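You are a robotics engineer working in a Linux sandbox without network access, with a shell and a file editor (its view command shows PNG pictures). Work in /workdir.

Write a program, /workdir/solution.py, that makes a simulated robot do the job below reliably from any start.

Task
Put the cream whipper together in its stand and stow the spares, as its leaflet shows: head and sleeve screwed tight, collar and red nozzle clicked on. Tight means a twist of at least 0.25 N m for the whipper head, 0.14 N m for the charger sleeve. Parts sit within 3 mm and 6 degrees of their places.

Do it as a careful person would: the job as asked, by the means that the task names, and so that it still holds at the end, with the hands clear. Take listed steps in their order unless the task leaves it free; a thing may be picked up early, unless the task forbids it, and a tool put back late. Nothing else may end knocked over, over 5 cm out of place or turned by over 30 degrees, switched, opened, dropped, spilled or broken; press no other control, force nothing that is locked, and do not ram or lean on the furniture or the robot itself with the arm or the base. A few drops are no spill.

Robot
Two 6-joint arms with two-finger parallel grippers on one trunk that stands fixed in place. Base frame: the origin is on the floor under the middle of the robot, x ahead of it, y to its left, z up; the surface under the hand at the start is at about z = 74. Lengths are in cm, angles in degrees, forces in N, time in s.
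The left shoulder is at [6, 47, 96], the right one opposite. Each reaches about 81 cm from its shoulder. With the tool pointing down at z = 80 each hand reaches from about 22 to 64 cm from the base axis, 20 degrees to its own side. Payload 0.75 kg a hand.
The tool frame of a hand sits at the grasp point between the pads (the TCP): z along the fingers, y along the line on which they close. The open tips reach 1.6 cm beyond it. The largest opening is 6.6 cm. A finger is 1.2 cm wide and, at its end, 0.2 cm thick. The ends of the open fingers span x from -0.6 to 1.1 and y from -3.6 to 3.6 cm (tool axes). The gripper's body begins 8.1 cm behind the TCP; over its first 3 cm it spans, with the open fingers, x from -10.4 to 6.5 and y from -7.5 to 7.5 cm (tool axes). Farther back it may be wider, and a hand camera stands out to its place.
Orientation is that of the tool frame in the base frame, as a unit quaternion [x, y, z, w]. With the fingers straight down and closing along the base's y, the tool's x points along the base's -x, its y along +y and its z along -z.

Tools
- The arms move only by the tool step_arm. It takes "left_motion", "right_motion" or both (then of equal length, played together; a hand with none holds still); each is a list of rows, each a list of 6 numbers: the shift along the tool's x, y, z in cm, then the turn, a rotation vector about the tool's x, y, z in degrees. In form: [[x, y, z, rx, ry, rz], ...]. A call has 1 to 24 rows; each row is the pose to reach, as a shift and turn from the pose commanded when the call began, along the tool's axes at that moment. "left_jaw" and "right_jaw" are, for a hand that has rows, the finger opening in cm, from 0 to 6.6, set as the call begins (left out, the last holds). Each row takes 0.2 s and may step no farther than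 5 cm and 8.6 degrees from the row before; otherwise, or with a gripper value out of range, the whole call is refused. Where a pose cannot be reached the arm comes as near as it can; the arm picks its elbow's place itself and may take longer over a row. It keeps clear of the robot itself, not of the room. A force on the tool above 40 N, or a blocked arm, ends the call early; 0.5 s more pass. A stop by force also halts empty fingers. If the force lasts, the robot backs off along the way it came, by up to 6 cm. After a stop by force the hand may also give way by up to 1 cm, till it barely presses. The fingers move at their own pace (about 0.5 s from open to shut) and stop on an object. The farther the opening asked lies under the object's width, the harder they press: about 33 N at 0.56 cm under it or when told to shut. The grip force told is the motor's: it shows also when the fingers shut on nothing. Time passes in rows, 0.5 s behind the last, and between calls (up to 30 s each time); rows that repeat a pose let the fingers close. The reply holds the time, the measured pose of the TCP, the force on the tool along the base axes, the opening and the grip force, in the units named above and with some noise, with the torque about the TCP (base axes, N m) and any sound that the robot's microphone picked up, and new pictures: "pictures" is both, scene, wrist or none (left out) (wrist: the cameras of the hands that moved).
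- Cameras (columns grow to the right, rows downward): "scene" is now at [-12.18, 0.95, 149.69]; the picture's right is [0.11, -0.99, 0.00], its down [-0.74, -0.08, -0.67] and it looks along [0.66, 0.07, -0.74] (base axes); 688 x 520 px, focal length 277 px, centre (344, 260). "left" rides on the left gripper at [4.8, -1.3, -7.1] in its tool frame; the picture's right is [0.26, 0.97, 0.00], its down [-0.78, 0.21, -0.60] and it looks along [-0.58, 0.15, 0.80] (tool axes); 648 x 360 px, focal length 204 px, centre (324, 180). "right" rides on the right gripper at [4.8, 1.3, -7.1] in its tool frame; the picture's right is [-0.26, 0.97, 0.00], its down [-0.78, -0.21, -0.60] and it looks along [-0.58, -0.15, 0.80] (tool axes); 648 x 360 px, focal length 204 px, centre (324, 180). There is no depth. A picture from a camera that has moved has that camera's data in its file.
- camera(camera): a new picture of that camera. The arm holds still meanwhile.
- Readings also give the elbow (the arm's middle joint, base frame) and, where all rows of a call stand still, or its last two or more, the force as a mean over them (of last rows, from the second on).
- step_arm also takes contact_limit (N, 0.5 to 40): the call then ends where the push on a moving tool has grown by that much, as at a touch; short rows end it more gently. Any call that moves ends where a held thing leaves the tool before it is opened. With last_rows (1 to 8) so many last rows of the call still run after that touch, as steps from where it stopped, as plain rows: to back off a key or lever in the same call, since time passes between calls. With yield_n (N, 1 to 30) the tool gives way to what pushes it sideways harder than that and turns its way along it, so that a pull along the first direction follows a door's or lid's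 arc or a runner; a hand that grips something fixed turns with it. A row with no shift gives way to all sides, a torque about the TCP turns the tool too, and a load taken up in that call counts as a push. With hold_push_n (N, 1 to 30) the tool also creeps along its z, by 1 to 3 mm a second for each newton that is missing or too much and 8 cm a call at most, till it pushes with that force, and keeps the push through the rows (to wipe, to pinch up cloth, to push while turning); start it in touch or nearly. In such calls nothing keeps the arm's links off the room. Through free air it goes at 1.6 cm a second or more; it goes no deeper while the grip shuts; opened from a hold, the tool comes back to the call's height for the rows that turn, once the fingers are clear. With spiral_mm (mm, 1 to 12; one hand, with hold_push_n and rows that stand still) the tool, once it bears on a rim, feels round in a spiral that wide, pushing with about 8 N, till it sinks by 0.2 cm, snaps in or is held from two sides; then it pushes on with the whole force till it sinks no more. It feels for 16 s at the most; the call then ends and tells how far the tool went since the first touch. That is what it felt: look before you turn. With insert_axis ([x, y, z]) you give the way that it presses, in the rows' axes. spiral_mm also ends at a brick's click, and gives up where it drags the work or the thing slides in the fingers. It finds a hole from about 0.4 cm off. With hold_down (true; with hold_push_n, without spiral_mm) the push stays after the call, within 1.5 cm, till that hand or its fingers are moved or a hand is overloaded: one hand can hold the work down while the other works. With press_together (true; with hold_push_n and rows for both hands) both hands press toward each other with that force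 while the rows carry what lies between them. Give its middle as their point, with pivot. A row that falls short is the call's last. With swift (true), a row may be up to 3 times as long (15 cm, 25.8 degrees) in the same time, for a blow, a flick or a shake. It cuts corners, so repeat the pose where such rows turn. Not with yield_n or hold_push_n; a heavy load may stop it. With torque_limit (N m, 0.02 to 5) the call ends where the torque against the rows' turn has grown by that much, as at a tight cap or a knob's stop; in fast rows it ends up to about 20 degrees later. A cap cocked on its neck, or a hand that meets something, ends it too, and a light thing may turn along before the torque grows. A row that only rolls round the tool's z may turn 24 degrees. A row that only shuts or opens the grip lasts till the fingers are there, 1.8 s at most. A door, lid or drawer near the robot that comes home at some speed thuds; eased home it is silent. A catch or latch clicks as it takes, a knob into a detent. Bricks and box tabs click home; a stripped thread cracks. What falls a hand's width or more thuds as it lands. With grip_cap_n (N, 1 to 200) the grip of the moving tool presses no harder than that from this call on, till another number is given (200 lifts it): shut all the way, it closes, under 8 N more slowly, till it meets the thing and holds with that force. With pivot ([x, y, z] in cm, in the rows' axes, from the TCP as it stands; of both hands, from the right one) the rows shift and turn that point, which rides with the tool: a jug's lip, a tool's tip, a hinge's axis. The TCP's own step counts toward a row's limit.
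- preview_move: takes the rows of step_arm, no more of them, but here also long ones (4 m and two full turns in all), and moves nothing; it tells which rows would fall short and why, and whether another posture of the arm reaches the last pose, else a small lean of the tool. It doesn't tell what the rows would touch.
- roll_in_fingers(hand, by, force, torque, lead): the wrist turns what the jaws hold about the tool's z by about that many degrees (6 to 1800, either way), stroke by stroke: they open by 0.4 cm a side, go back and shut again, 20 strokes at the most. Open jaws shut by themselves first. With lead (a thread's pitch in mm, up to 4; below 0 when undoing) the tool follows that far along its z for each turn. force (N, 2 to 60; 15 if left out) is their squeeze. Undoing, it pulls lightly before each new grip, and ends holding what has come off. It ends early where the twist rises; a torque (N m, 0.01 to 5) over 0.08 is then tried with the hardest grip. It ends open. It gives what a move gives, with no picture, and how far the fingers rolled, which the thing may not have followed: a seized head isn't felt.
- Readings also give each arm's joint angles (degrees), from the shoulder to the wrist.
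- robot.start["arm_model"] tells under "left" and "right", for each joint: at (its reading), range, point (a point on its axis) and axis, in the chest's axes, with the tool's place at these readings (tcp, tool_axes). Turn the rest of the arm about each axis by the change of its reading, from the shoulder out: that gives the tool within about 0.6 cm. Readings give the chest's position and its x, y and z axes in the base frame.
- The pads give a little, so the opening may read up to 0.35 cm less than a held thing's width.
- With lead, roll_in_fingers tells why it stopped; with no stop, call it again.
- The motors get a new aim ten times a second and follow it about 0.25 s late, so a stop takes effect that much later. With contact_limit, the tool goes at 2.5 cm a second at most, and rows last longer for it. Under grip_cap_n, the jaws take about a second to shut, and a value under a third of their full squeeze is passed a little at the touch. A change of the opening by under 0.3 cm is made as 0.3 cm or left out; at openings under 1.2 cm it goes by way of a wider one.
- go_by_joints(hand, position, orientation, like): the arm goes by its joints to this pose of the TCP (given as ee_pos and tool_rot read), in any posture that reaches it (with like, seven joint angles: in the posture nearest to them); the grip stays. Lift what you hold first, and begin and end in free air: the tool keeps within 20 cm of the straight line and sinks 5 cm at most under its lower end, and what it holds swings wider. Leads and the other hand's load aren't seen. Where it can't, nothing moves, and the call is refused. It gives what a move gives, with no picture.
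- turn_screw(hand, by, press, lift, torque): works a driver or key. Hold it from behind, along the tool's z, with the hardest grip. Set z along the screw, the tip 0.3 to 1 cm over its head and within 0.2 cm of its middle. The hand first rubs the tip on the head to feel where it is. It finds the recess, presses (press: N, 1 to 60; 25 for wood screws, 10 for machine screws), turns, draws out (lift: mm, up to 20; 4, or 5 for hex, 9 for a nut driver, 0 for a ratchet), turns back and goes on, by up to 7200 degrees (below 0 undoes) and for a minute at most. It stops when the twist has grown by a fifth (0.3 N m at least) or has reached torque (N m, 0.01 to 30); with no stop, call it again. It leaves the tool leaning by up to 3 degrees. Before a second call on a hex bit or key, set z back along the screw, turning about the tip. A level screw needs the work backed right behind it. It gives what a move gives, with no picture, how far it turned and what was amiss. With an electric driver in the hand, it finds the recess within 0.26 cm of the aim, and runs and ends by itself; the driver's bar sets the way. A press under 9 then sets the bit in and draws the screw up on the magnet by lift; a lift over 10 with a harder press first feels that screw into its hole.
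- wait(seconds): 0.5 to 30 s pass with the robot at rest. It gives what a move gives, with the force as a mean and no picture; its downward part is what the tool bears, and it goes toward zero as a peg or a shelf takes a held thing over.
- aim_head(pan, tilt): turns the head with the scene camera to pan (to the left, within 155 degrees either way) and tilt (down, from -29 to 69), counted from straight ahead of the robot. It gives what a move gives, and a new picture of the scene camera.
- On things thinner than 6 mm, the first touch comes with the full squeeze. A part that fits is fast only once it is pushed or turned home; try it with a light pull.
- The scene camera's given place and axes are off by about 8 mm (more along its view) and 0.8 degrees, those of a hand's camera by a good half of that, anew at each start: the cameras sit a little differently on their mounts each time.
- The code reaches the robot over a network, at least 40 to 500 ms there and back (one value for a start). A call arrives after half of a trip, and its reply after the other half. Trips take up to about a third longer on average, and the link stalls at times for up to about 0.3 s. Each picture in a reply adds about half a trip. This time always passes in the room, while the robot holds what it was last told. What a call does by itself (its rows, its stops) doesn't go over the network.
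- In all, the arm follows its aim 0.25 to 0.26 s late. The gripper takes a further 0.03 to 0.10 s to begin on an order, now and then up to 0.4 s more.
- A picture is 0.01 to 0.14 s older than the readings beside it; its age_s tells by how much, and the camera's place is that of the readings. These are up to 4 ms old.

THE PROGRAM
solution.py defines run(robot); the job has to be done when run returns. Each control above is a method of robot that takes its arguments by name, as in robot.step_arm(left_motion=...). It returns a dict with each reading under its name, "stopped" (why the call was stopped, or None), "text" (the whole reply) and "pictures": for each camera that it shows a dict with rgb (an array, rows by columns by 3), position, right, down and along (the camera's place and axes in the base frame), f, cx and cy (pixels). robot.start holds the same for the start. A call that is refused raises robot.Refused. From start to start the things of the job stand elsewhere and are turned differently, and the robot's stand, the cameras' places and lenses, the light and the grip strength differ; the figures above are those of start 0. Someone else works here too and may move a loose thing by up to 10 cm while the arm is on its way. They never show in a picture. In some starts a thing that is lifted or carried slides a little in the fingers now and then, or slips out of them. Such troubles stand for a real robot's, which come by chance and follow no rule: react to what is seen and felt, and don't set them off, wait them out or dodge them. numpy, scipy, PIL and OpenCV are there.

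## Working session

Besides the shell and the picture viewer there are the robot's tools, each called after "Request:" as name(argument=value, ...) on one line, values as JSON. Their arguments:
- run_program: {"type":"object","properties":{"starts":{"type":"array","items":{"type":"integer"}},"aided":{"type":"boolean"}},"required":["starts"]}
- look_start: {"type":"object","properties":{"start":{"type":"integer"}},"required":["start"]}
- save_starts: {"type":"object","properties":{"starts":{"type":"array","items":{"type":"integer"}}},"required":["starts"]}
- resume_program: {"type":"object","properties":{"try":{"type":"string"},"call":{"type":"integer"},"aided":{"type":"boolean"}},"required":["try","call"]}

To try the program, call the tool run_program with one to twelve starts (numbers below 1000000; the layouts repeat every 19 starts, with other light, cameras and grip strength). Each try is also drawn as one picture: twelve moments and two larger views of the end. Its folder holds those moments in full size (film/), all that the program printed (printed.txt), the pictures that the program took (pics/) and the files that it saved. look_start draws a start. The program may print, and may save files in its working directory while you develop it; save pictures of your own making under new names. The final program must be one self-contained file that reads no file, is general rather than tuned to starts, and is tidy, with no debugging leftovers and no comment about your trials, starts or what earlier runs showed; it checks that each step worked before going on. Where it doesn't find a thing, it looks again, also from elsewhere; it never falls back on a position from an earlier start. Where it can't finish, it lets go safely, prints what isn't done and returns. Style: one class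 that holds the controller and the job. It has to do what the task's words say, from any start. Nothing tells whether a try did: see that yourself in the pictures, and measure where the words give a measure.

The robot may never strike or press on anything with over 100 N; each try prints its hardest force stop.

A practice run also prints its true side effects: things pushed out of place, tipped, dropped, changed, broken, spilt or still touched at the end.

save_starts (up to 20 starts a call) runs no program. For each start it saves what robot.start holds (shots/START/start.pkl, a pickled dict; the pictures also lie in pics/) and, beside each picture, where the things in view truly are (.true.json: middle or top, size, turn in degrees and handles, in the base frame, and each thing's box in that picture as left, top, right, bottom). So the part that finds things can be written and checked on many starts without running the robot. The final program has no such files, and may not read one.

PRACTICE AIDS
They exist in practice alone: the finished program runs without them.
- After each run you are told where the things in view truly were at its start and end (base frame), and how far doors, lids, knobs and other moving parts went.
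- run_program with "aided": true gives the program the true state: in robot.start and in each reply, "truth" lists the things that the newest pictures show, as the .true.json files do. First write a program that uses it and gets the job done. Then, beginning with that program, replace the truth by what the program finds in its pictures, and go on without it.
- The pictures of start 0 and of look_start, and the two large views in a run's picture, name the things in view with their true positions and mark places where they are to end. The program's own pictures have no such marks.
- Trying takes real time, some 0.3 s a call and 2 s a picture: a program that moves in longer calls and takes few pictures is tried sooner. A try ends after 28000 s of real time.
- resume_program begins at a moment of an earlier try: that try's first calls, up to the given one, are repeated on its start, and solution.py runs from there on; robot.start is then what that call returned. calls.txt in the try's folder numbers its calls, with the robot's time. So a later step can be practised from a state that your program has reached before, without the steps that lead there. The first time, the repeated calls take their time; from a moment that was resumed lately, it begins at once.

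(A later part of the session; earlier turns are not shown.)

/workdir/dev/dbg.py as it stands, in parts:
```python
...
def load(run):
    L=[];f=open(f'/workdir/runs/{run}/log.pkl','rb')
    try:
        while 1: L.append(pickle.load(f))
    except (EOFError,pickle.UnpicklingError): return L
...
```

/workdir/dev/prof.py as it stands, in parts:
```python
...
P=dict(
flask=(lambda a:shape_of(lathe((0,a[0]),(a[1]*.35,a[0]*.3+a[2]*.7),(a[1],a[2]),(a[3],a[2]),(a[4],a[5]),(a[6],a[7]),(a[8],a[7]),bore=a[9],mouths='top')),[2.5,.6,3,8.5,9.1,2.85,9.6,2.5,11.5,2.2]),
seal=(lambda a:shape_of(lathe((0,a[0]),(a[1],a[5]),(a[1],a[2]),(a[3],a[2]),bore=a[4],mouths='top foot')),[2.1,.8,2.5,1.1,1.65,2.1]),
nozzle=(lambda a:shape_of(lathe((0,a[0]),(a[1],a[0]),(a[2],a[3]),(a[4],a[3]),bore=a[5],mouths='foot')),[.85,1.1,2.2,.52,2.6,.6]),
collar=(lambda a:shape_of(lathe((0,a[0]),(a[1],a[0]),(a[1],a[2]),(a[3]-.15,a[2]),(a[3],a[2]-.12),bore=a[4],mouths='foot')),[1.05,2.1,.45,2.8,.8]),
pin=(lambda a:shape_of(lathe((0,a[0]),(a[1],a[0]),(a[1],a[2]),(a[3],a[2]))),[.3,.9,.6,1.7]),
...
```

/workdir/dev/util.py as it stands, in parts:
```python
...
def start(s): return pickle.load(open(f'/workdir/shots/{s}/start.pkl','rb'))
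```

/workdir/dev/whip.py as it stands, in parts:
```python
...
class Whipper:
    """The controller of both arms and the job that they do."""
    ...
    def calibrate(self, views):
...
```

```bash
cd /workdir && cat dev/src/30_calib.py dev/src/40_vision.py dev/src/45_find.py dev/src/50_hands.py
```

```text
    # ------------------------------------------------------------ pictures and calibration
    def camera_pose(self, view, errors=None):
        """Where a picture was truly taken, given the errors of its arm's joints and its camera's mount."""
        arm = view.arm
        if arm is None:
            errors = self.head_mount if errors is None else errors
            return compose(view.told, (errors[..., :3], turn(errors[..., 3:])))
        errors = arm.errors if errors is None else errors
        return compose(self.tool(arm, view.q, errors), self.mount_pose(arm, errors[..., 6:12]))

    @staticmethod
    def mount_pose(arm, errors):
        place, rotation = MOUNTS[arm.name]
        return place + errors[..., :3], turn(errors[..., 3:]) @ turn(rotation)

    def look(self, arm=None):
        """A new picture from a hand's camera, or from the head's."""
        name = arm.name if arm else "scene"
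        picture = self.call("camera", camera=name)["pictures"][name]
        axes = Rotation.from_matrix(np.column_stack([picture[key] for key in ("right", "down", "along")]))
        view = Record(arm=arm, rgb=np.ascontiguousarray(picture["rgb"]), f=picture["f"],
                      centre=np.array([picture["cx"], picture["cy"]]) - 0.5,
                      told=(np.array(picture["position"]), axes.as_matrix()), q=arm.q if arm else None,
                      robot=[(each, each.q, each.opening) for each in self.arms])
        view.pose = self.camera_pose(view)
        return view

    def finger_outline(self, arm, view, mount):
        """Pixels along the open fingers' outline, and the normals toward its bright side."""
        eye = Record(pose=self.mount_pose(arm, mount), f=view.f, centre=view.centre)
        pixels, normals = [], []
        for side, (start, end, bright, count) in product((-1, 1), FINGER_EDGES):
            pixels.append(project(eye, (np.linspace(start, end, count) + Y * WIDE / 2) * [1, side, 1]))
            along = unit(pixels[-1][-1] - pixels[-1][0])
            normals.append(np.tile(side * bright * along[::-1] * [-1, 1], (count, 1)))
        return np.vstack(pixels), np.vstack(normals)

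    def calibrate_mount(self, arm, views):
        """Finds how a camera sits on its hand from the outline of the fingers, which all its pictures share."""
        stack = np.sort([view.rgb.max(2) for view in views], axis=0)
        image = cv2.GaussianBlur(stack[len(views) // 3:].mean(0).astype(np.float32), (0, 0), 0.8)
        for reach in (30, 20, 10, 5, 3, 3):
            pixels, normals = self.finger_outline(arm, views[0], arm.mount)
            steps = np.arange(-reach - 1, reach + 1.1, 0.5)
            values = sample(image, pixels[:, None] + normals[:, None] * steps[:, None])
            rise = values[:, 4:] - values[:, :-4]
            miss = steps[2] + 0.5 * peak(rise, (rise / (values[:, :-4] + (20 if reach > 5 else 1e4))).argmax(1))
            good = (rise.max(1) > 15) & (np.abs(pixels - views[0].centre) < views[0].centre - 3).all(1)
            slope = np.stack([((self.finger_outline(arm, views[0], arm.mount + 0.01 * step)[0] - pixels)
                               * normals).sum(1) / 0.01 for step in np.eye(6)], 1)
            change, prior = np.zeros(6), np.repeat([1.0, 0.5], 3) * reach / 3
            for scale in (1, 0.5, 0.25, 0.15):
                weight = good / (1 + ((miss - slope @ change) / (scale * reach)) ** 2)
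                change = np.linalg.solve((slope.T * weight) @ slope + np.diag(prior),
                                         slope.T @ (weight * miss) - prior * arm.mount)
            arm.mount = arm.mount + change
        if np.median(np.abs(miss)) > 0.8:
            raise RuntimeError(f"the {arm.name} camera doesn't show its fingers as expected")

    def open_pixels(self, view):
        """Where in a picture the robot itself doesn't stand in the way."""
        mask = np.ones(view.rgb.shape[:2], np.uint8)
        for arm, q, opening in view.robot:
            place, rotation = self.tool(arm, q)
            for side, piece in product((-1, 1), FINGER_PIECES):
                corners = [(0.35 + way * half, side * (opening / 2 + out), z)
                           for z, out, half in piece for way in (-1, 1)]
                corners = (place + np.array(corners) @ rotation.T - view.pose[0]) @ view.pose[1]
                if corners[:, 2].max() > 0.5:
                    pixels = corners[:, :2] / np.maximum(corners[:, 2:], 0.2) * view.f + view.centre
                    cv2.fillConvexPoly(mask, cv2.convexHull(np.round(pixels).astype(np.int32)), 0)
            if arm is not view.arm:
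                centres, radii = self.arm_balls(arm, q, np.array(BODY_BALLS))
                for centre, radius in zip(centres[0], radii):
                    if (centre - view.pose[0]) @ view.pose[1][:, 2] > radius + 1:
                        rim = about(unit(centre - view.pose[0]), np.arange(0, 360, 30)) @ unit(
                            np.cross(centre - view.pose[0], view.pose[1][:, 1]))
                        cv2.fillConvexPoly(mask, project(view, centre + radius * rim).astype(np.int32), 0)
        return cv2.erode(mask, np.ones((5, 5), np.uint8))

    def landmarks(self, views):
        """Spots that show in several pictures: their rough places, and rows (view, spot, u, v, size)."""
        finder = cv2.SIFT_create(900, contrastThreshold=0.018, enable_precise_upscale=True)
        spots = []
        for view in views:
            mask = cv2.erode(self.open_pixels(view), np.ones((7, 7), np.uint8))
            keys, looks = finder.detectAndCompute(cv2.cvtColor(view.rgb, cv2.COLOR_RGB2GRAY), mask)
            spots.append(Record(marks=np.array([(*key.pt, key.size) for key in keys]),
                                looks=np.sqrt(looks / looks.sum(1, keepdims=True))) if len(keys) > 12 else None)
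        links = []
        for i, j in product(range(len(views)), repeat=2):
            if i <= j or not spots[i] or not spots[j]:
                continue
            unlike = np.sqrt(np.maximum(2 - 2 * spots[i].looks @ spots[j].looks.T, 0))
            best, two = unlike.argmin(1), np.partition(unlike, 1, axis=1)
            kept = np.flatnonzero((two[:, 0] < 0.82 * two[:, 1]) & (unlike.argmin(0)[best] == np.arange(len(best))))
            a, b = spots[i].marks[kept, :2], spots[j].marks[best[kept], :2]
            plane = unit(np.cross(views[j].pose[0] - views[i].pose[0], rays(views[i], a)))
            near = np.abs((plane * rays(views[j], b)).sum(1)) < 0.2
            if near.sum() < 12:
                continue
            agree = cv2.findEssentialMat((a[near] - views[i].centre) / views[i].f,
                                         (b[near] - views[j].centre) / views[j].f,
                                         np.eye(3), cv2.RANSAC, 0.99, 0.006, 200)[1]
            if agree is not None and agree.sum() >= 11:
                links += [(two[k, 0], (i, k), (j, best[k])) for k in kept[near][agree[:, 0] > 0]]
        track_of = {}
        for _, a, b in sorted(links):
            first, second = track_of.setdefault(a, dict([a])), track_of.setdefault(b, dict([b]))
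            if not set(first) & set(second):
                first.update(second)
                track_of.update({member: first for member in second.items()})
        places, rows = [], []
        for track in {id(track): track for track in track_of.values()}.values():
            eyes = np.array([views[i].pose[0] for i in track])
            sights = np.array([rays(views[i], spots[i].marks[k, :2]) for i, k in track.items()])
            across = np.eye(3) - sights[:, :, None] * sights[:, None]
            if len(track) < 3 or np.linalg.eigvalsh(across.mean(0))[0] < 0.01:
                continue
            place = np.linalg.solve(across.sum(0), np.einsum("nij,nj->i", across, eyes))
            if angle_between(place - eyes, sights).max() < 12:
                rows += [(i, len(places), *spots[i].marks[k]) for i, k in track.items()]
                places.append(place)
        return np.array(places), np.array(rows)

    def calibrate(self, views):
        for arm in self.arms:
            self.calibrate_mount(arm, [view for view in views if view.arm is arm])
            arm.errors[6:12] = arm.mount
        for view in views:
            view.pose = self.camera_pose(view)
        places, rows = self.landmarks(views)
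        if len(places) < 60:
            raise RuntimeError("too few landmarks to calibrate the arms")
        return self.adjust(views, places, np.full(places.shape, 30.0), rows)

    def adjust(self, views, first_places, doubts, rows):
        """Finds the joints' offsets by making all pictures agree on the landmarks.  Returns the sure ones."""
        places = first_places.copy()
        seen_in, spot = rows[:, 0].astype(int), rows[:, 1].astype(int)
        # Unknowns: the errors of each arm, the head's mount, and a little play in each picture.
        expected = np.concatenate([np.pad(arm.mount, 6) for arm in self.arms] + [np.zeros(6 + 6 * len(views))])
        spread = np.concatenate([ERROR_SPREAD] * 2 + [np.ones(6)] + [np.repeat([0.015, 0.04], 3)] * len(views))
        errors = expected.copy()
        for sweep in range(16):
            miss, by_place = np.zeros((len(rows), 2)), np.zeros((len(rows), 2, 3))
            normal, pull = np.diag(spread ** -2.0), (expected - errors) / spread ** 2
            coupling = np.zeros((len(places), len(errors), 3))
            stray = np.zeros(len(rows))
            for i, view in enumerate(views):
                own = np.arange(36, 42) if view.arm is None else np.arange(18) + 18 * (view.arm.side > 0)
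                own, here = np.r_[own, 42 + 6 * i + np.arange(6)], seen_in == i
                trials = errors[own] + np.vstack([np.zeros(len(own)), 1e-3 * np.eye(len(own))])
                eye, axes = compose(self.camera_pose(view, trials[:, :-6]), (trials[:, -6:-3], turn(trials[:, -3:])))
                pixels = project(Record(pose=(eye[:, None], axes), f=view.f, centre=view.centre), places[spot[here]])
                view.pose = eye[0], axes[0]
                blur = 0.25 + 0.04 * rows[here, 4]
                stray[here] = norm(rows[here, 2:4] - pixels[0]) / blur
                weight = 1 / blur / np.hypot(1, stray[here] / max(1.5, 40 * 0.6 ** sweep))
                miss[here] = (rows[here, 2:4] - pixels[0]) * weight[:, None]
                moved = project(view, places[spot[here]] + 1e-3 * np.eye(3)[:, None])
                by_place[here] = np.moveaxis(moved - pixels[0], 0, 2) * 1e3 * weight[:, None, None]
                by_error = np.moveaxis(pixels[1:] - pixels[0], 0, 2) * 1e3 * weight[:, None, None]
                normal[np.ix_(own, own)] += np.einsum("nki,nkj->ij", by_error, by_error)
                pull[own] += np.einsum("nki,nk->i", by_error, miss[here])
                coupling[np.ix_(spot[here], own)] += np.swapaxes(by_error, 1, 2) @ by_place[here]
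            firmness, place_pull = np.eye(3) / doubts[:, None] ** 2, (first_places - places) / doubts ** 2
            np.add.at(firmness, spot, np.swapaxes(by_place, 1, 2) @ by_place)
            np.add.at(place_pull, spot, np.einsum("nki,nk->ni", by_place, miss))
            give = np.linalg.inv(firmness)
            passed = coupling @ give
            change = np.linalg.solve(normal - np.tensordot(passed, coupling, ([0, 2], [0, 2])),
                                     pull - np.einsum("nij,nj->i", passed, place_pull))
            places += np.clip(np.einsum("nij,nj->ni", give, place_pull - change @ coupling), -10, 10)
            errors += change
        if np.median(stray) > 2:
            raise RuntimeError("the pictures don't agree on where the arms are")
        self.arms[0].errors, self.arms[1].errors, self.head_mount = np.split(errors[:42], [18, 36])
        return places[(np.bincount(spot, stray < 2.5) >= 3) & (np.trace(give, axis1=1, axis2=2) < 0.2)]

    def survey(self):
        """Pictures of the whole table from both hands and the head."""
        views = []
        for arm in self.arms:
            self.park(self.partner(arm))
            for posture in SURVEY[arm.name]:
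                self.travel(arm, posture)
                self.call("wait", seconds=0.5)
                views.append(self.look(arm))
        self.park(arm)
        return views + [self.look()]

    # ------------------------------------------------------------ fitting shapes to pictures
    @staticmethod
    def hidden_by(thing, points, eye):
        """Which points a thing's turned pieces hide from an eye."""
        start = (points - thing.pose[0]) @ thing.pose[1]
        way = unit(eye - points) @ thing.pose[1]
        hidden = np.zeros(len(points), bool)
        for piece in thing.shape.pieces:
            offset = piece.at + Z * (piece.z[0] + piece.z[-1]) / 2 - start
            nearest = np.clip((offset * way).sum(1), 0, norm(eye - points))
            depth = piece.bound ** 2 - norm(offset - nearest[:, None] * way) ** 2
            near = (depth > 0) & ~hidden
            if near.any():
                half = np.sqrt(depth[near])
                steps = np.geomspace(np.maximum(nearest[near] - half, 0.1), nearest[near] + half + 0.1, 16)
                passed = start[near] - piece.at + steps[..., None] * way[near]
                hidden[near] = (norm(passed[..., :2]) < np.interp(passed[..., 2], piece.z, piece.r) - 0.02).any(0)
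        return hidden

    def contour(self, thing, eye):
        """Points and tangents along the edges of a thing that show from an eye."""
        shape, (place, rotation) = thing.shape, thing.pose
        local = (eye - place) @ rotation
        facing = np.einsum("nkj,nj->nk", shape.rims[:, 2:], local - shape.rims[:, 0]) > 0
        sharp = (shape.rims[:, 2] * shape.rims[:, 3]).sum(1) < 0.5
        edges = [shape.rims[np.where(sharp, facing.any(1), facing[:, 0] != facing[:, 1]), :2]]
        sight = local - shape.flanks[:, :3]
        radius, outward, upward = shape.flanks[:, 3:].T[..., None]
        cosine = (radius - upward / outward * sight[:, 2:]) / np.maximum(norm(sight[:, :2]), 1e-6)[:, None]
        toward = unit(sight * [1, 1, 0])
        for side in (-1, 1):
            out = cosine * toward + side * np.sqrt(np.maximum(1 - cosine ** 2, 0)) * toward[:, [1, 0, 2]] * [-1, 1, 0]
            edges.append(np.stack([shape.flanks[:, :3] + radius * out, outward * Z - upward * out],
                                  1)[np.abs(cosine[:, 0]) < 0.95])
        edges = np.concatenate(edges) @ rotation.T
        edges = edges[~self.hidden_by(thing, place + edges[:, 0], eye)]
        return place + edges[:, 0], edges[:, 1]

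    def prepare(self, view):
        """Adds to a picture its slopes of tone, the run of its edges, and where the robot isn't in the way."""
        tone = cv2.GaussianBlur(view.rgb.astype(np.float32), (0, 0), 0.7)
        level = cv2.blur(tone.mean(2), (15, 15))[..., None] + 30
        view.slopes = [cv2.Scharr(tone, -1, *way, scale=1 / 32) / level for way in ((1, 0), (0, 1))]
        uu, vv, uv = (cv2.GaussianBlur(np.einsum("ijk,ijk->ij", view.slopes[a], view.slopes[b]) / 3, (0, 0), 0.6)
                      for a, b in ((0, 0), (1, 1), (0, 1)))
        view.open = self.open_pixels(view)
        view.grain = np.dstack([uu - vv, 2 * uv]) * (view.open / (uu + vv + FAINT ** 2))[..., None]
        return view

    def shows(self, view, points, but=()):
        """Which points nothing hides in a picture."""
        pixels = project(view, points)
        shown = (np.abs(pixels - view.centre) < view.centre - 2).all(1) & (sample(view.open, pixels) > 0)
        for thing in self.things:
            if shown.any() and not any(thing is exempt for exempt in but):
                shown[shown] = ~self.hidden_by(thing, points[shown], view.pose[0])
        return shown

    def edges_in(self, view, thing):
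        """A thing's edges in a picture: points, pixels and normals."""
        points, tangents = self.contour(thing, view.pose[0])
        shown = self.shows(view, points, [thing])
        pixels = project(view, points[shown])
        along = project(view, points[shown] + 0.01 * tangents[shown]) - pixels
        return points[shown], pixels, unit(along[:, ::-1] * [-1, 1])

    @staticmethod
    def crossings(view, pixels, normals, reach):
        """Where along each normal a picture has edges that run the right way, and how clear each is."""
        steps = np.arange(-reach, reach + 0.1, 0.75)
        du, dv = (sample(slope, pixels[:, None] + normals[:, None] * steps[:, None]) for slope in view.slopes)
        nu, nv = normals.T[..., None, None]
        across, along = np.mean((du * nu + dv * nv) ** 2, 2), np.mean((du * nv - dv * nu) ** 2, 2)
        height = np.sqrt(across)
        before, at, after = height[:, :-2], height[:, 1:-1], height[:, 2:]
        places = steps[1:-1] + 0.375 * (before - after) / np.minimum(before - 2 * at + after, -1e-9)
        clear = across / (cv2.dilate(across, np.ones((1, 9), np.uint8)) + 6 * along + FAINT ** 2)
        is_peak = (at > before) & (at >= after)
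        return np.where(is_peak, places, 0), np.where(is_peak, clear[:, 1:-1], 0)

    def fit(self, thing, views, spread, reach=3.0, play=0.5, axes=np.eye(3)):
        """Moves a thing until its edges lie on those in the pictures.  Returns the share that does.

        spread tells how far it may be off: shifts along, and turns about, the axes."""
        spread = np.concatenate([np.maximum(spread, 1e-4), np.full(2 * len(views), play)])
        moved, matched = np.zeros(len(spread)), np.zeros(1)
        for blurs in ((reach, reach, 0.7 * reach), (0.7 * reach, 0.5 * reach, 1.0, 1.0), (0.8, 0.7, 0.7, 0.7)):
            middle, slopes, places, weights = self.middle(thing), [], [], []
            for i, view in enumerate(views):
                points, pixels, normals = self.edges_in(view, thing)
                if len(points) < 4:
                    continue
                by_shift = ((project(view, points + 1e-3 * np.eye(3)[:, None]) - pixels) * normals).sum(2).T * 1e3
                slope = np.zeros((len(points), len(spread)))
                slope[:, :6] = np.hstack([by_shift @ axes, np.radians(np.cross(points - middle, by_shift)) @ axes])
                slope[:, 6 + 2 * i:8 + 2 * i] = normals
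                found = self.crossings(view, pixels + moved[6 + 2 * i:8 + 2 * i], normals, 2 * blurs[0] + 3)
                for kept, new in zip((slopes, places, weights), (slope, *found)):
                    kept.append(new)
            if not slopes:
                return 0.0
            slope, places, weights = np.vstack(slopes), np.vstack(places), np.vstack(weights)
            change = np.zeros(len(spread))
            for blur in blurs:
                odds = weights * np.exp(-0.5 * ((places - (slope @ change)[:, None]) / blur) ** 2)
                matched = odds.max(1)
                odds /= (odds.sum(1, keepdims=True) + 0.25) * (2 * blur) ** 2
                firmness = (slope.T * odds.sum(1)) @ slope + np.diag(spread ** -2.0)
                change = np.linalg.solve(firmness, slope.T @ (odds * places).sum(1) - moved / spread ** 2)
            moved += change
            thing.pose = compose((middle + axes @ change[:3], turn(axes @ change[3:6])),
                                 (thing.pose[0] - middle, thing.pose[1]))
        thing.doubt = np.sqrt(np.diag(np.linalg.inv(firmness))[:6])
        thing.play = moved[6:].reshape(-1, 2)
        return matched.mean()

    # ------------------------------------------------------------ finding things
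    def match(self, thing, views, shifts):
        """How well the run of the pictures' edges suits a thing, for each of some shifts."""
        total, count = np.zeros(len(shifts)), 8.0 * len(views)
        for view in views:
            points, _, normals = self.edges_in(view, thing)
            stride = 1 + len(points) // 70
            (nu, nv), points = normals[::stride].T, points[::stride]
            if len(points):
                grain = sample(view.grain, project(view, points + shifts[:, None])).reshape(len(shifts), -1)
                total += grain @ np.column_stack([nu ** 2 - nv ** 2, 2 * nu * nv]).ravel()
                count += len(points)
        return total / count

    def best_of(self, thing, views, poses, shifts):
        """Puts a thing at the pose and shift that suit the pictures best."""
        found = []
        for thing.pose in poses:
            scores = self.match(thing, views, shifts) - 0.01 * norm(shifts)
            found.append((scores.max(), (thing.pose[0] + shifts[scores.argmax()], thing.pose[1])))
        score, thing.pose = max(found, key=lambda each: each[0])
        return score

    def vantage(self, arm, thing, target, taken):
        """The posture from which a hand's camera best shows a spot on a thing, from a new side."""
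        eye, axes = self.mount_pose(arm, arm.errors[6:12])
        sight = axes @ unit(np.array([0, -0.55 if arm.held else -0.3, 1]))
        distances = (10.5 + 1.3 * min(thing.shape.bound, 5)) * np.array([1, 1.25, 1.6, 2.1, 2.8])[:, None]
        sights = ATTITUDES @ sight
        eyes = target - distances[..., None] * sights
        q = self.joints_for(arm, (eyes - ATTITUDES @ eye, ATTITUDES))
        cost = (2 * np.log(distances) + np.abs(angle_between(sights, -Z) - 42) / 40
                + np.abs(q - arm.q).max(-1) / 200 + np.where(self.leeway(q) > 3, 0, np.inf)
                + sum(np.maximum(60 - angle_between(sights, target - view.pose[0]), 0) / 35 for view in taken))
        order = np.argsort(cost, axis=None)[:np.isfinite(cost).sum()]
        q, eyes = q.reshape(-1, 6)[order], eyes.reshape(-1, 3)[order]
        for first in range(0, len(order), 60):
            batch = slice(first, first + 60)
            free = self.clearance(arm, q[batch], load=arm.held and (arm.held, arm.grip)) > 2
            for other in self.things:
                if other is not thing and other is not arm.held:
                    free &= ~self.hidden_by(other, target + unit(eyes[batch] - target), eyes[batch])
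            if free.any():
                return q[batch][free.argmax()]
        raise RuntimeError(f"the {arm.name} camera can't get a view of the {thing.kind}")

    def glance(self, arm):
        return self.prepare(self.look(arm))

    def close_ups(self, arm, thing, count, target=None):
        views = []
        for _ in range(count):
            self.travel(arm, self.vantage(arm, thing, self.middle(thing) if target is None else target, views))
            views.append(self.glance(arm))
        return views

    def check_grip(self, arm, view):
        """Measures how a part sits in the fingers, in which it may have slid or swung."""
        thing, tool = arm.held, self.tool(arm, view.q)
        thing.pose = compose(tool, arm.grip)
        kept = self.fit(thing, [view], [0.08, 0.02, 0.08, 0.7, 2, 0.7], axes=tool[1]), thing.pose
        pad = np.array([PAD_X, 0, 1.1])
        swung = [compose(tool, compose((pad, about(Y, angle)), (arm.grip[0] - pad, arm.grip[1])))
                 for angle in np.arange(-40, 41, 8)]
        self.best_of(thing, [view], swung, disc(2.2, 0.07)[:, [0, 2, 1]] @ tool[1].T)
        share = self.fit(thing, [view], [0.4, 0.03, 0.4, 2, 8, 2], axes=tool[1])
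        if share < kept[0] + 0.04:
            share, thing.pose = kept
        arm.grip = compose(inverse(tool), thing.pose)
        return share

    # ------------------------------------------------------------ choosing grips
    @staticmethod
    def grip_at(tilt, height, depth, aside=0.0):
        """A part's pose in the tool frame, pinched at a height of its own, so far along the fingers."""
        rotation = about(Y, tilt) @ DOWN
        return np.array([PAD_X, aside, depth]) - height * rotation[:, 2], rotation

    @staticmethod
    def holding(pose, grip, spin=0.0, rise=0.0):
        """The tool's pose that holds a part at a pose, spun about the part's axis and raised."""
        return compose((pose[0] + np.multiply.outer(rise, Z), pose[1] @ about(Z, spin)), inverse(grip))

    def stances(self, arm, pose, grip, spins, opening, rises, ignore, load=None):
        """For each spin, how awkward it is to have a part at a pose and above it: infinite where it can't be."""
        q = self.joints_for(arm, self.holding(pose, grip, spins[:, None], np.array(rises, float)))
        leeway = np.where(np.ptp(q, axis=1).max(1) < 50, self.leeway(q).min(1), -1)
        cost, fits = np.full(len(spins), np.inf), leeway > 0
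        if fits.any():
            gap = self.clearance(arm, q[fits].reshape(-1, 6), opening, ignore, load, TABLE - 0.25)
            gap = gap.reshape(-1, len(rises)).min(1)
            cost[fits] = np.where(gap > 0.3, 1 / np.maximum(gap, 0.3) + 8 / (4 + leeway[fits]), np.inf)
        return cost
```

```bash
cd /workdir && cat dev/lab.py dev/prof.py dev/dbg.py dev/plot.py solution.py
```

```text
"""dev harness: cached calibration + things from truth"""
from dbg import *
from whip import *
import json
def box(kind,c,size,yaw=0,round_=False):
    sx,sy,sz=size
    sol=(0,0,0,sz,0,0,sx/2) if round_ else (0,0,0,sz,sx/2,sy/2,0)
    return Record(kind=kind,pose=(np.array([c[0],c[1],c[2]-sz/2]),about(Z,yaw)),shape=Record(pieces=[],height=sz,span=sx/2,bound=norm(np.array(size))/2,solids=[sol]))
def slab(x0,x1,y0,y1,top): return box('unknown',[(x0+x1)/2,(y0+y1)/2,(TABLE+top)/2],[x1-x0,y1-y0,top-TABLE])
def number(): return int(os.getcwd().split('start')[-1].split('_')[0])
def truth_of(s):
    th={}
    for c in ['scene','left','right']:
        for t in json.load(open(f'/workdir/shots/{s%19}/pics/000_{c}.true.json'))['things']: th[(t['name'],tuple(t['centre']))]=t
    return list(th.values())
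def cached(w,s=None):
    arms,hm=pickle.load(open('/workdir/dev/cal/arms_%d.pkl'%(number() if s is None else s),'rb'))
    for a,b in zip(w.arms,arms): a.mount=b.mount;a.errors=b.errors if hasattr(b,"errors") else np.r_[b.offset,b.mount,np.zeros(6)]
    w.head_mount=hm
def rough(w,s):
    w.things=w.things[:1]
    for t in truth_of(s):
        size=t['size']
        if t['tilt']>45: w.things.append(box(t['name'],t['centre'],[size[2]+1,size[2]+1,size[0]],0,True))
        else: w.things.append(box(t['name'],t['centre'],size,t['yaw'],abs(size[0]-size[1])<.1))
def viewpoint(w,arm,target,dist,el,az=None,margin=1.3,n=3000,ignore=()):
    R=Rotation.random(n*6,random_state=1).as_matrix();R=R[R[:,2,2]<0.1]
    m=w.mount_pose(arm,arm.mount);d=m[1]@unit(np.array([0,-.25,1]))
    sight=R@d;e=np.degrees(np.arcsin(-sight[:,2]));cost=np.abs(e-el)
    if az is not None: cost=np.hypot(cost,0.5*np.cos(np.radians(el))*((heading(-sight)-az+180)%360-180))
    q=w.joints_for(arm,(target-R@(m[0]+dist*d),R))
    cost=cost+0.03*np.abs(q-arm.q).max(1)+1e3*(w.leeway(q)<2)
    o=np.argsort(cost)[:600];o=o[cost[o]<1e3]
    for c in np.array_split(o,12):
        if not len(c): continue
        ok=w.clearance(arm,q[c])>margin
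        pts=target-sight[c][:,None]*np.linspace(1,dist,12)[:,None]
        for t in w.things:
            if not any(t is i for i in ignore): ok&=w.distance_to(t,pts).min(1)>0.7
        if ok.any(): return q[c[ok][0]],cost[c[ok][0]]
    return None,1e3
def upright(v,target,half,size=300,up=Z):
    """a virtual view centred on target, with up upward"""
    a=unit(target-v.pose[0]);r=unit(np.cross(a,up)) if abs(a@up)<.97 else unit(np.cross(a,X));R=np.column_stack([r,np.cross(a,r),a])
    n=Record(pose=(v.pose[0],R),f=size/2/half*norm(target-v.pose[0]),centre=np.array([size/2-.5]*2))
    g=np.stack(np.meshgrid(np.arange(size),np.arange(size)),-1)
    n.rgb=cv2.remap(v.rgb,project(v,v.pose[0]+rays(n,g)).astype(np.float32),None,cv2.INTER_CUBIC);n.im=n.rgb[...,::-1].copy()
    return n
def dots(n,P,col=(0,255,0),r=1):
    for p in project(n,np.reshape(P,(-1,3))):
        if np.abs(p).max()<5000: cv2.circle(n.im,(int(round(p[0]*8)),int(round(p[1]*8))),int(r*8),col,-1,cv2.LINE_AA,3)
def label(im,s,y=12): cv2.putText(im,str(s),(2,y),0,.4,(0,255,255),1,cv2.LINE_AA);return im
SH=dict(stand=STAND,flask=FLASK,seal=SEAL,head=HEAD,pin=PIN,collar=COLLAR,nozzle=NOZZLE,charger=CHARGER,sleeve=SLEEVE,block=BLOCK)
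def world1(w):
    """start 1 from the truth"""
    w.things=w.things[:1];D={}
    for t in truth_of(1):
        k=t['name'].split()[-1]
        if k not in SH: continue
        yaw=t['yaw']+dict(block=90,sleeve=180,collar=-19.7).get(k,0);R=about(Z,yaw)@about(Y,t['tilt']);p=np.array(t['centre'])-R[:,2]*t['size'][2]/2
        if not t['tilt']: p[2]=74
        if k=='head': p[:2]=32.98,22.63
        if k=='nozzle': k=t['name'].split()[0]
        if k=='charger': k+=str(sum('charger' in d for d in D))
        D[k]=Record(kind=k,shape=SH[t['name'].split()[-1]],pose=(p,R));w.things.append(D[k])
    w.things+=[slab(20,90,-90,-33,90.5),Record(kind='leaflet',shape=shape_of(extra=[(1,0,0,30.5,1,21,0)]),pose=(np.array([58.6,3.8,74]),about(Z,-2)@about(Y,30)))]
    return Record(**D)
def tell(w,arm,tag=''):
    r=w.reply;n=arm.name
    extra=[l[:150] for l in r['text'].split('\n') if not l.startswith(('t:','left_','right_','chest','head pan')) and 'joints allow' not in l]
    say(w.robot.n,tag,'t%.0f'%r['t'],w.tool(arm)[0],'F',r[n+'_force'],'T',r[n+'_ft_torque'],'jaw',r[n+'_opening'],r[n+'_grasp_force'],r['stopped'] or '',*extra)
def truth(w,*names,cam='scene'):
    r=w.robot.camera(camera=cam)
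    for t in r['truth']['things'] if isinstance(r['truth'],dict) else r['truth']:
        if any(n in t['name'] for n in names): say('   TRUE',t['name'],t['centre'],'yaw',t['yaw'],'tilt',t['tilt'],{a:b for a,b in t.items() if a not in ('name','centre','size','yaw','tilt','box')})
def snap(w,arm,tag=''):
    v=w.look(arm);v.tag=tag;v.things=[(t.kind,t.pose) for t in w.things];v.held=[(a.held.kind,compose(w.tool(a),a.grip)) for a in w.arms if a.held]
    pickle.dump(v,open('snaps.pkl','ab'));return v
def snaps(run):
    L=[];f=open(f'/workdir/runs/{run}/snaps.pkl','rb')
    try:
        while 1: L.append(pickle.load(f))
    except EOFError: return L
SP=np.arange(0,360,10.)
def plan(w,arm,t,goal,h,depth,jaw,tilts,ignore=(),rise=3,aside=0):
    best=None
    for tilt in tilts:
        g=w.grip_at(tilt,h,depth,aside);a=w.stances(arm,t.pose,g,SP,jaw,(0,1.5,rise),[t]);b=w.stances(arm,goal,g,SP,jaw,(0,1.5,rise),[t,*ignore])
        c=a.min()+b.min()+abs(tilt)/60
        if best is None or c<best[0]: best=c,tilt,g,SP[a.argmin()],SP[b.argmin()]
    say('plan',t.kind,best[:2],best[3:]);assert best[0]<99
    return best[2:]
def pick(w,arm,t,g,spin,jaw,rise=3,force=200):
    w.set_jaw(arm,jaw);w.travel(arm,w.joints_for(arm,w.holding(t.pose,g,spin,rise)));w.settle(arm,w.holding(t.pose,g,spin,rise),.1,2)
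    P=w.holding(t.pose,g,spin);w.slide(arm,P);say('  err',w.tool(arm)[0]-P[0]);w.settle(arm,P);say('  err',w.tool(arm)[0]-P[0],turn_of(w.tool(arm)[1]@P[1].T))
    w.set_jaw(arm,0,force,6);tell(w,arm,'shut');p,r=compose(inverse(w.tool(arm)),t.pose);arm.held,arm.grip=t,(np.array([p[0],g[0][1],p[2]]),swing(g[1][:,2],r[:,2]*[1,0,1])@g[1])
    w.slide(arm,w.holding(t.pose,g,spin,rise));tell(w,arm,'lifted')
def at(w,arm,goal):
    p=compose(w.tool(arm),arm.grip);say('     at',p[0]-goal[0],'yaw %.1f'%heading(p[1][:,0]),'lean',np.degrees(p[1][:2,2]))
def put(w,arm,goal,spin,rise,f=3,jaw=None,name=None):
    g=arm.grip;t=arm.held;arm.point=g[0]
    w.travel(arm,w.joints_for(arm,w.holding(goal,g,spin,rise+1)));w.settle(arm,w.holding(goal,g,spin,rise));at(w,arm,goal);snap(w,arm,t.kind);truth(w,name or t.kind,cam=arm.name)
    say('   expect',compose(compose(w.tool(arm),g),(t.shape.height/2*Z,DOWN))[0])
    w.slide(arm,w.holding(goal,g,spin),.3,[0,0,-f,0,0,0]);tell(w,arm,'in');at(w,arm,goal);t.pose=compose(w.tool(arm),g)
    if jaw: release(w,arm,jaw);truth(w,name or t.kind,cam=arm.name)
def release(w,arm,jaw,rise=3):
    w.follow(arm,np.tile(arm.q,(2,1)),np.zeros(6));w.set_jaw(arm,jaw,rows=4);arm.held=None;P=w.tool(arm);w.slide(arm,(P[0]+rise*Z,P[1]))

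def save(w,name,*extra): pickle.dump((w.arms,w.things,w.head_mount,extra),open('/workdir/dev/state_%s.pkl'%name,'wb'));say('saved',name,'at call',w.robot.n)
def restore(w,name):
    w.arms,w.things,w.head_mount,extra=pickle.load(open('/workdir/dev/state_%s.pkl'%name,'rb'));return extra
def regrip(w,arm,t,g,spin,lift,jaw,place):
    t.pose=place,about(Z,heading(compose(w.tool(arm),arm.grip)[1][:,0]));base=(t.pose[0],np.eye(3));s0=heading(compose(w.tool(arm),g)[1][:,0])
    s0=spin-(spin-s0)%360
    w.follow(arm,np.tile(arm.q,(2,1)),np.zeros(6));w.set_jaw(arm,jaw,rows=3);arm.held=None
    path=w.joints_for(arm,w.holding(base,g,np.r_[s0,np.linspace(s0,spin,20)],np.r_[0,np.full(20,lift)]))
    w.follow(arm,w.pace(arm,path,2));P=w.holding(base,g,spin);w.slide(arm,P);w.set_jaw(arm,0,rows=4);arm.held=t;arm.grip=compose(inverse(w.tool(arm)),t.pose)
def stroke(w,arm,g,c,a,b,f,pitch=.27):
    z=compose(w.tool(arm),g)[0][2];s=np.linspace(a,b,20)
    path=w.joints_for(arm,w.holding((np.r_[c[:2],z],np.eye(3)),g,s,(s-a)/360*pitch));push=[0,0,-f,0,0,0]
    if arm.push[2]!=-f: w.follow(arm,np.tile(path[0],(3,1)),push)
    w.follow(arm,w.pace(arm,path,2),push)

def spins_for(t,g):
    if abs(t.pose[1][2,2])>.8: return SP
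    y=t.pose[1]@about(Z,np.arange(360.))@g[1].T;k=np.argmin(y[:,2,2]);return np.array([float(k)])
def plan2(w,arm,t,goal,h,depth,jaw,tilts,rise):
    best=None
    for tilt in tilts:
        g=w.grip_at(tilt,h,depth);S=spins_for(t,g);a=w.stances(arm,t.pose,g,S,jaw,(0,1.5,3),[t]);b=w.stances(arm,goal,g,SP,jaw-.4,(.5,1.5,rise),[t])
        c=a.min()+b.min()+abs(tilt)/60
        if best is None or c<best[0]: best=c,tilt,g,S[a.argmin()],SP[b.argmin()]
    say('plan',t.kind,*best[:2],*best[3:]);assert best[0]<99
    return best[2:]
def refit(w,t,V,spread):
    p=t.pose;m=w.fit(t,V,spread);say('  fit',t.kind,'%.2f'%m,t.pose[0],'moved',t.pose[0]-p[0],turn_of(t.pose[1]@p[1].T),t.play.ravel())
def bring(w,arm,t,host,rel,h,depth,jaw,tilts,entry):
    w.set_jaw(arm,6.6);V=w.close_ups(arm,t,2);w.best_of(t,V,[t.pose],disc(1,.08));refit(w,t,V,[1,1,.05,0,0,10])
    g,a,b=plan2(w,arm,t,compose(host.pose,(rel,np.eye(3))),h,depth,jaw,tilts,entry+1);arm.point=np.array([PAD_X,0,depth])
    pick(w,arm,t,g,a,jaw)
    V=w.close_ups(arm,host,1,compose(host.pose,(rel,np.eye(3)))[0]+entry*Z);S=[.3,.3,.05,.3,.3,5];refit(w,host,V,S)
    goal=compose(host.pose,(rel,np.eye(3)));w.travel(arm,w.joints_for(arm,w.holding(goal,g,b,entry+1.2)))
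    V.append(w.prepare(snap(w,arm,t.kind)));t.pose=compose(w.tool(arm),arm.grip);refit(w,host,V,S)
    arm.point=arm.grip[0];return compose(host.pose,(rel,np.eye(3))),b
def scan(w,arm,goal,b,entry,offs,depth=.6):
    for o in offs:
        G=(goal[0]+o*unit(np.cross(Z,goal[0]-arm.shoulder)),goal[1]);w.settle(arm,w.holding(G,arm.grip,b,entry+.35),.06,4)
        w.slide(arm,w.holding(G,arm.grip,b,entry-depth),.2,[0,0,-1,0,0,0]);at(w,arm,goal)
def shove(w,arm,goal,b,fs):
    p0=compose(w.tool(arm),arm.grip)[0]
    for f in fs:
        if f>fs[0] and 'heard' in w.reply['text']: break
        p=compose(w.tool(arm),arm.grip)[0];w.slide(arm,w.holding((np.r_[p0[:2],max(goal[0][2],p[2]-.3)],goal[1]),arm.grip,b),.15,[0,0,-f,0,0,0]);tell(w,arm,'push %d'%f);at(w,arm,goal)
    arm.held.pose=compose(w.tool(arm),arm.grip)

def peck(w,arm,goal,b,entry,caught,slack):
    grid=disc(.6,.03);belief=(1+(norm(grid)/.15)**2)**-2.
    for k in range(20):
        near=np.exp(-.5*(norm(grid[::3,None]-grid)/.1)**2);G=(goal[0]+grid[::3][(near@belief).argmax()],goal[1])
        w.settle(arm,w.holding(G,arm.grip,b,entry+.3),.05,4);w.slide(arm,w.holding(G,arm.grip,b,caught-.25),.2,[0,0,-2,0,0,0]);at(w,arm,goal)
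        p=compose(w.tool(arm),arm.grip)[0]-goal[0]
        if p[2]<caught: return
        belief*=np.where(norm((grid-p)[:,:2])<slack,.15,1)
    raise RuntimeError('no')
from lab import *
from plot import *
P=dict(
flask=(lambda a:shape_of(lathe((0,a[0]),(a[1]*.35,a[0]*.3+a[2]*.7),(a[1],a[2]),(a[3],a[2]),(a[4],a[5]),(a[6],a[7]),(a[8],a[7]),bore=a[9],mouths='top')),[2.5,.6,3,8.5,9.1,2.85,9.6,2.5,11.5,2.2]),
seal=(lambda a:shape_of(lathe((0,a[0]),(a[1],a[5]),(a[1],a[2]),(a[3],a[2]),bore=a[4],mouths='top foot')),[2.1,.8,2.5,1.1,1.65,2.1]),
nozzle=(lambda a:shape_of(lathe((0,a[0]),(a[1],a[0]),(a[2],a[3]),(a[4],a[3]),bore=a[5],mouths='foot')),[.85,1.1,2.2,.52,2.6,.6]),
collar=(lambda a:shape_of(lathe((0,a[0]),(a[1],a[0]),(a[1],a[2]),(a[3]-.15,a[2]),(a[3],a[2]-.12),bore=a[4],mouths='foot')),[1.05,2.1,.45,2.8,.8]),
pin=(lambda a:shape_of(lathe((0,a[0]),(a[1],a[0]),(a[1],a[2]),(a[3],a[2]))),[.3,.9,.6,1.7]),
charger=(lambda a:shape_of(lathe((0,a[0]),(a[1],a[0]),(a[2],a[3]),(a[4],a[3]),(a[5],a[6]),(a[7],.15))),[.42,.8,1.5,.9,5.8,6.3,.55,6.5]),
sleeve=(lambda a:shape_of(lathe((0,a[0]),(a[1],a[0]),(a[2],a[3]),bore=a[4],mouths='foot')),[1.55,5.7,6,1.3,1.3]),
head=(lambda a:shape_of(lathe((0,a[0]),(a[1],a[0])),lathe((a[1],a[2]),(a[3],a[2]),bore=a[4],mouths='top',at=(a[5],0)),lathe((a[1],a[6]),(a[7],a[6]),bore=a[8],mouths='top',at=(a[9],0))),[3,2.4,1.2,5.2,.98,-1.55,.7,3.2,.38,1.7]),
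)
def kind(name): return [k for k in P if name.split()[-1]==k][0]
def from_truth(t,shape):
    R=about(Z,t['yaw'])@about(Y,t['tilt']);return Record(kind=t['name'],shape=shape,pose=(np.array(t['centre'])-R[:,2]*t['size'][2]/2,R))
def offline(s=1):
    w=Whipper(Record(start=pickle.load(open(f'/workdir/shots/{s%19}/start.pkl','rb'))));cached(w,s);return w
def grain_search(w,t,V,r=1.2,step=.08):
    g=np.arange(-r,r+.01,step);D=np.array([(x,y,0) for x in g for y in g]);S=0
    for v in V:
        p,px,n=w.edges_in(v,t)
        S=S+(sample(v.grain,project(v,p+D[:,None]))*np.stack([n[:,0]**2-n[:,1]**2,2*n[:,0]*n[:,1]],1)).sum((1,2))/max(len(p),1)/len(V)
    t.pose=(t.pose[0]+D[S.argmax()],t.pose[1]);return S.max()
def show(w,t,v,size=240,half=None,c=None):
    n=upright(v,w.middle(t) if c is None else c,half or t.shape.bound*1.15,size);dots(n,w.edges_in(v,t)[0],r=.7);return n.im
P['stand']=(lambda a:shape_of(lathe((a[0],a[1]),(a[2],a[1]),bore=a[3],mouths='top',at=(a[4],0)),*[lathe((a[0],a[5]),(a[6],a[5]),bore=a[7],mouths='top',at=(a[8]+k*a[9],a[10])) for k in(-1,0,1)],*[lathe((a[0],a[11]),(a[12],a[11]),at=(x,a[15])) for x in a[13:15]],plate=(11.2,5.2,a[0])),[1.4,3.45,3.4,3.15,-6.5,1.25,4.6,1.05,5.1,4,2.55,.4,2.25,2.55,7.6,-2.6])
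P['block']=(lambda a:shape_of(*[lathe((a[0],a[1]),(a[2],a[1]),bore=a[3],mouths='top',at=(0,a[4]+k*a[5])) for k in(-1.5,-.5,.5,1.5)],lathe((a[0],a[6]),(a[7],a[6]),bore=a[8],mouths='top',at=(0,a[9])),plate=(2.5,11,a[0])),[1,1.4,4,1.05,-1.5,4,.8,2,.4,8.5])
def adopt(w,v):
    if v.arm: v.arm=w.arms[v.arm.side>0]
    v.robot=[(w.arms[a.side>0],q,o) for a,q,o in v.robot];return w.prepare(v)
def gam(im,g=.65): return np.clip(255*(im/255.)**g,0,255).astype(np.uint8)
"""dev helpers: logging robot wrapper"""
import os
os.environ['OMP_NUM_THREADS']='1'
import pickle,time,numpy as np
np.set_printoptions(precision=2,suppress=True,linewidth=200,floatmode='fixed',sign=' ')
class Logged:
    def __init__(s,robot): s._r=robot;s.start=robot.start;s.Refused=robot.Refused;s.f=open('log.pkl','wb');s.n=0;pickle.dump(('start',{},robot.start),s.f)
    def __getattr__(s,name):
        def f(**k):
            r=getattr(s._r,name)(**k);s.n+=1;pickle.dump((name,k,r),s.f);s.f.flush();return r
        return f
def load(run):
    L=[];f=open(f'/workdir/runs/{run}/log.pkl','rb')
    try:
        while 1: L.append(pickle.load(f))
    except (EOFError,pickle.UnpicklingError): return L
def key(start): return '%.2f_%.2f'%(start['left_ee_pos'][0],start['right_ee_pos'][1])
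def say(*a): print(*a,file=open('dbg.txt','a'))
import numpy as np,cv2
C=[(0,0,220),(0,150,0),(220,0,0),(0,140,220),(200,0,200),(150,150,0),(0,0,0),(120,120,120)]
def panel(series,title='',W=620,H=300,dots=False,eq=False):
    S=[(np.arange(len(s)),np.array(s,float)) if not isinstance(s,tuple) else (np.array(s[0],float),np.array(s[1],float)) for s in series]
    x0,x1=min(np.nanmin(s[0]) for s in S),max(np.nanmax(s[0]) for s in S);y0,y1=min(np.nanmin(s[1]) for s in S),max(np.nanmax(s[1]) for s in S)
    x1+=1e-9;y1+=1e-9
    if eq:
        k=max((x1-x0)/(W-70),(y1-y0)/(H-50));x1=x0+k*(W-70);y1=y0+k*(H-50)
    im=np.full((H,W,3),255,np.uint8)
    f=lambda x,y:(int(55+(x-x0)/(x1-x0)*(W-70)),int(H-25-(y-y0)/(y1-y0)*(H-50)))
    def ticks(a,b):
        st=10**np.floor(np.log10((b-a)/3));st*=1 if (b-a)/st<9 else 2 if (b-a)/st<18 else 5
        return np.arange(np.ceil(a/st),np.floor(b/st)+1)*st
    for t in ticks(x0,x1): cv2.line(im,f(t,y0),f(t,y1),(225,)*3);cv2.putText(im,'%g'%t,(f(t,y0)[0]-10,H-8),0,.4,(0,0,0))
    for t in ticks(y0,y1): cv2.line(im,f(x0,t),f(x1,t),(225,)*3);cv2.putText(im,'%g'%round(t,6),(2,f(x0,t)[1]+4),0,.4,(0,0,0))
    for i,s in enumerate(S):
        P=[f(*p) for p in zip(*s) if np.isfinite(p).all()]
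        if not dots: cv2.polylines(im,[np.array(P)],False,C[i%8],1,cv2.LINE_AA)
        for p in P: cv2.circle(im,p,2 if len(P)<400 else 1,C[i%8],-1)
    cv2.putText(im,title,(60,15),0,.5,(0,0,0));return im
def grid(T,cols,out='/tmp/a.png'):
    H=max(t.shape[0] for t in T);W=max(t.shape[1] for t in T)
    T=[cv2.copyMakeBorder(t,0,H-t.shape[0],0,W-t.shape[1],0) for t in T]
    while len(T)%cols: T.append(T[0]*0)
    cv2.imwrite(out,np.vstack([np.hstack(T[i:i+cols]) for i in range(0,len(T),cols)]))
import sys;sys.path.insert(0,'/workdir/dev')
from lab import *
def run(robot):
    w=Whipper(Logged(robot));w.things+=[slab(20,90,-90,60,90.5),slab(63,90,-90,60,101)]
    w.call('aim_head',pan=5,tilt=52)
    V=w.survey();th={}
    for n,k,r in load(os.path.basename(os.getcwd())):
        if 'truth' in r:
            for t in r['truth']['things'] if isinstance(r['truth'],dict) else r['truth']: th[(t['name'],tuple(t['centre']))]=t
    pickle.dump((w.arms,V,list(th.values())),open('/workdir/dev/sv/%d.pkl'%number(),'wb'));os.remove('log.pkl')
```

```bash
cd /workdir && cat > dev/calall.py <<'E'
from prof import *
import sys
def fresh(s):
    arms,V,T=pickle.load(open(f'/workdir/dev/sv/{s}.pkl','rb'))
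    w=Whipper(Record(start=pickle.load(open(f'/workdir/shots/{s%19}/start.pkl','rb'))));w.arms=arms
    return w,V,T
if __name__=='__main__':
  for s in map(int,sys.argv[1:]):
    w,V,T=fresh(s);t0=time.time()
    try: P=w.calibrate(V)
    except RuntimeError as e: print(s,e);continue
    z=P[:,2];on=P[np.abs(z-74)<.6]
    A=np.c_[np.ones(len(on)),on[:,0]-40,on[:,1]];c=np.linalg.lstsq(A,on[:,2],rcond=None)[0] if len(on)>3 else np.zeros(3)
    print(s,'%.1fs'%(time.time()-t0),len(P),len(on),'z0 %.2f tilt'%c[0],np.degrees(c[1:]),w.arms[0].errors[:6],w.arms[1].errors[:6])
    pickle.dump((w.arms,w.head_mount),open(f'/workdir/dev/cal/arms_{s}.pkl','wb'));pickle.dump(([v.pose for v in V],P),open(f'/workdir/dev/cal/poses_{s}.pkl','wb'))
E
(./py dev/calall.py $(seq 19 28) > /tmp/o1 &  ./py dev/calall.py $(seq 29 37) > /tmp/o2; wait); cat /tmp/o1 /tmp/o2
```

```text
19 2.1s 114 2 z0 0.00 tilt [ 0.00  0.00] [-0.78 -0.24 -0.08  2.15  1.75 -1.02] [-0.09  0.19  0.48  1.10 -0.36  1.25]
20 1.9s 111 2 z0 0.00 tilt [ 0.00  0.00] [-1.65 -0.02 -0.12  4.09  0.69  0.92] [-1.33 -0.40 -0.10  5.37 -1.21 -0.16]
21 2.4s 124 1 z0 0.00 tilt [ 0.00  0.00] [-0.77  0.29 -0.51  1.53  0.05 -2.62] [-0.21  0.03  0.08  1.76 -2.62  4.27]
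22 2.8s 181 2 z0 0.00 tilt [ 0.00  0.00] [-0.81 -0.31  0.27  3.22 -1.81 -0.73] [ 1.72  0.47 -0.48 -6.00  0.00 -0.89]
23 2.0s 112 1 z0 0.00 tilt [ 0.00  0.00] [-0.27 -0.51 -0.01  0.88 -0.84  2.07] [-0.04 -0.15  0.13  1.47 -1.94 -1.08]
24 3.2s 179 4 z0 74.22 tilt [-0.61 -0.19] [-0.34 -0.28  0.01  0.81 -0.63 -1.41] [-1.22 -0.16  0.09  3.41  0.37  1.35]
25 2.1s 92 1 z0 0.00 tilt [ 0.00  0.00] [ 0.36 -0.18 -0.26 -0.97  1.68  0.80] [-0.15  0.25  0.30  1.01  0.20 -0.96]
26 2.3s 93 2 z0 0.00 tilt [ 0.00  0.00] [-0.00  0.14 -0.02 -0.21  0.29 -1.84] [ 0.05 -0.40  0.36  0.35 -0.65 -4.08]
27 2.5s 137 1 z0 0.00 tilt [ 0.00  0.00] [-0.56 -0.25 -0.06  1.50  0.63 -0.95] [-0.19  0.14  0.42  1.19 -0.76 -2.35]
28 2.0s 108 2 z0 0.00 tilt [ 0.00  0.00] [-0.96 -0.08 -0.12  2.64  1.35  3.60] [-1.06 -0.12  0.45  3.95 -0.48 -3.31]
29 2.4s 158 6 z0 74.17 tilt [ 0.37  0.34] [-0.00  0.23 -0.01 -1.09  3.07 -0.08] [ 0.50  0.18  0.07 -0.71  1.35  3.44]
30 2.5s 120 2 z0 0.00 tilt [ 0.00  0.00] [ 1.32  0.57 -0.05 -5.22  1.08  7.32] [ 1.20 -0.16 -0.13 -3.66  0.04  0.52]
31 2.7s 164 2 z0 0.00 tilt [ 0.00  0.00] [ 0.76 -0.05 -0.07 -2.54  0.81 -1.44] [ 0.29 -0.30  0.34 -1.21  0.22  4.07]
32 2.8s 181 6 z0 74.24 tilt [ 0.22  0.46] [ 0.98  0.49 -0.53 -0.01 -3.36  2.81] [ 0.61  0.24 -0.03 -4.78  1.07 -0.75]
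33 2.6s 90 2 z0 0.00 tilt [ 0.00  0.00] [-1.25 -0.22  0.01  5.60 -0.36  4.42] [-1.09 -0.47 -0.04  1.28  2.77 -1.23]
34 2.4s 99 1 z0 0.00 tilt [ 0.00  0.00] [-0.42  0.08  0.13 -0.32  0.80 -1.40] [-0.39 -0.32 -0.05  3.20 -0.71  5.56]
35 3.2s 172 1 z0 0.00 tilt [ 0.00  0.00] [-0.04 -0.12 -0.23  0.38  0.30  2.27] [ 0.13  0.05 -0.25 -0.25  0.43 -1.01]
36 2.5s 140 5 z0 74.20 tilt [ 0.21 -0.28] [ 0.22 -0.19  0.14 -1.11  0.84 -0.66] [ 0.03 -0.33  0.65  0.44 -0.63 -0.98]
37 2.8s 167 0 z0 0.00 tilt [ 0.00  0.00] [-0.22  0.02 -0.16  1.36 -0.59  1.18] [-1.18  0.10 -0.02  2.84 -0.80 -2.53]
```

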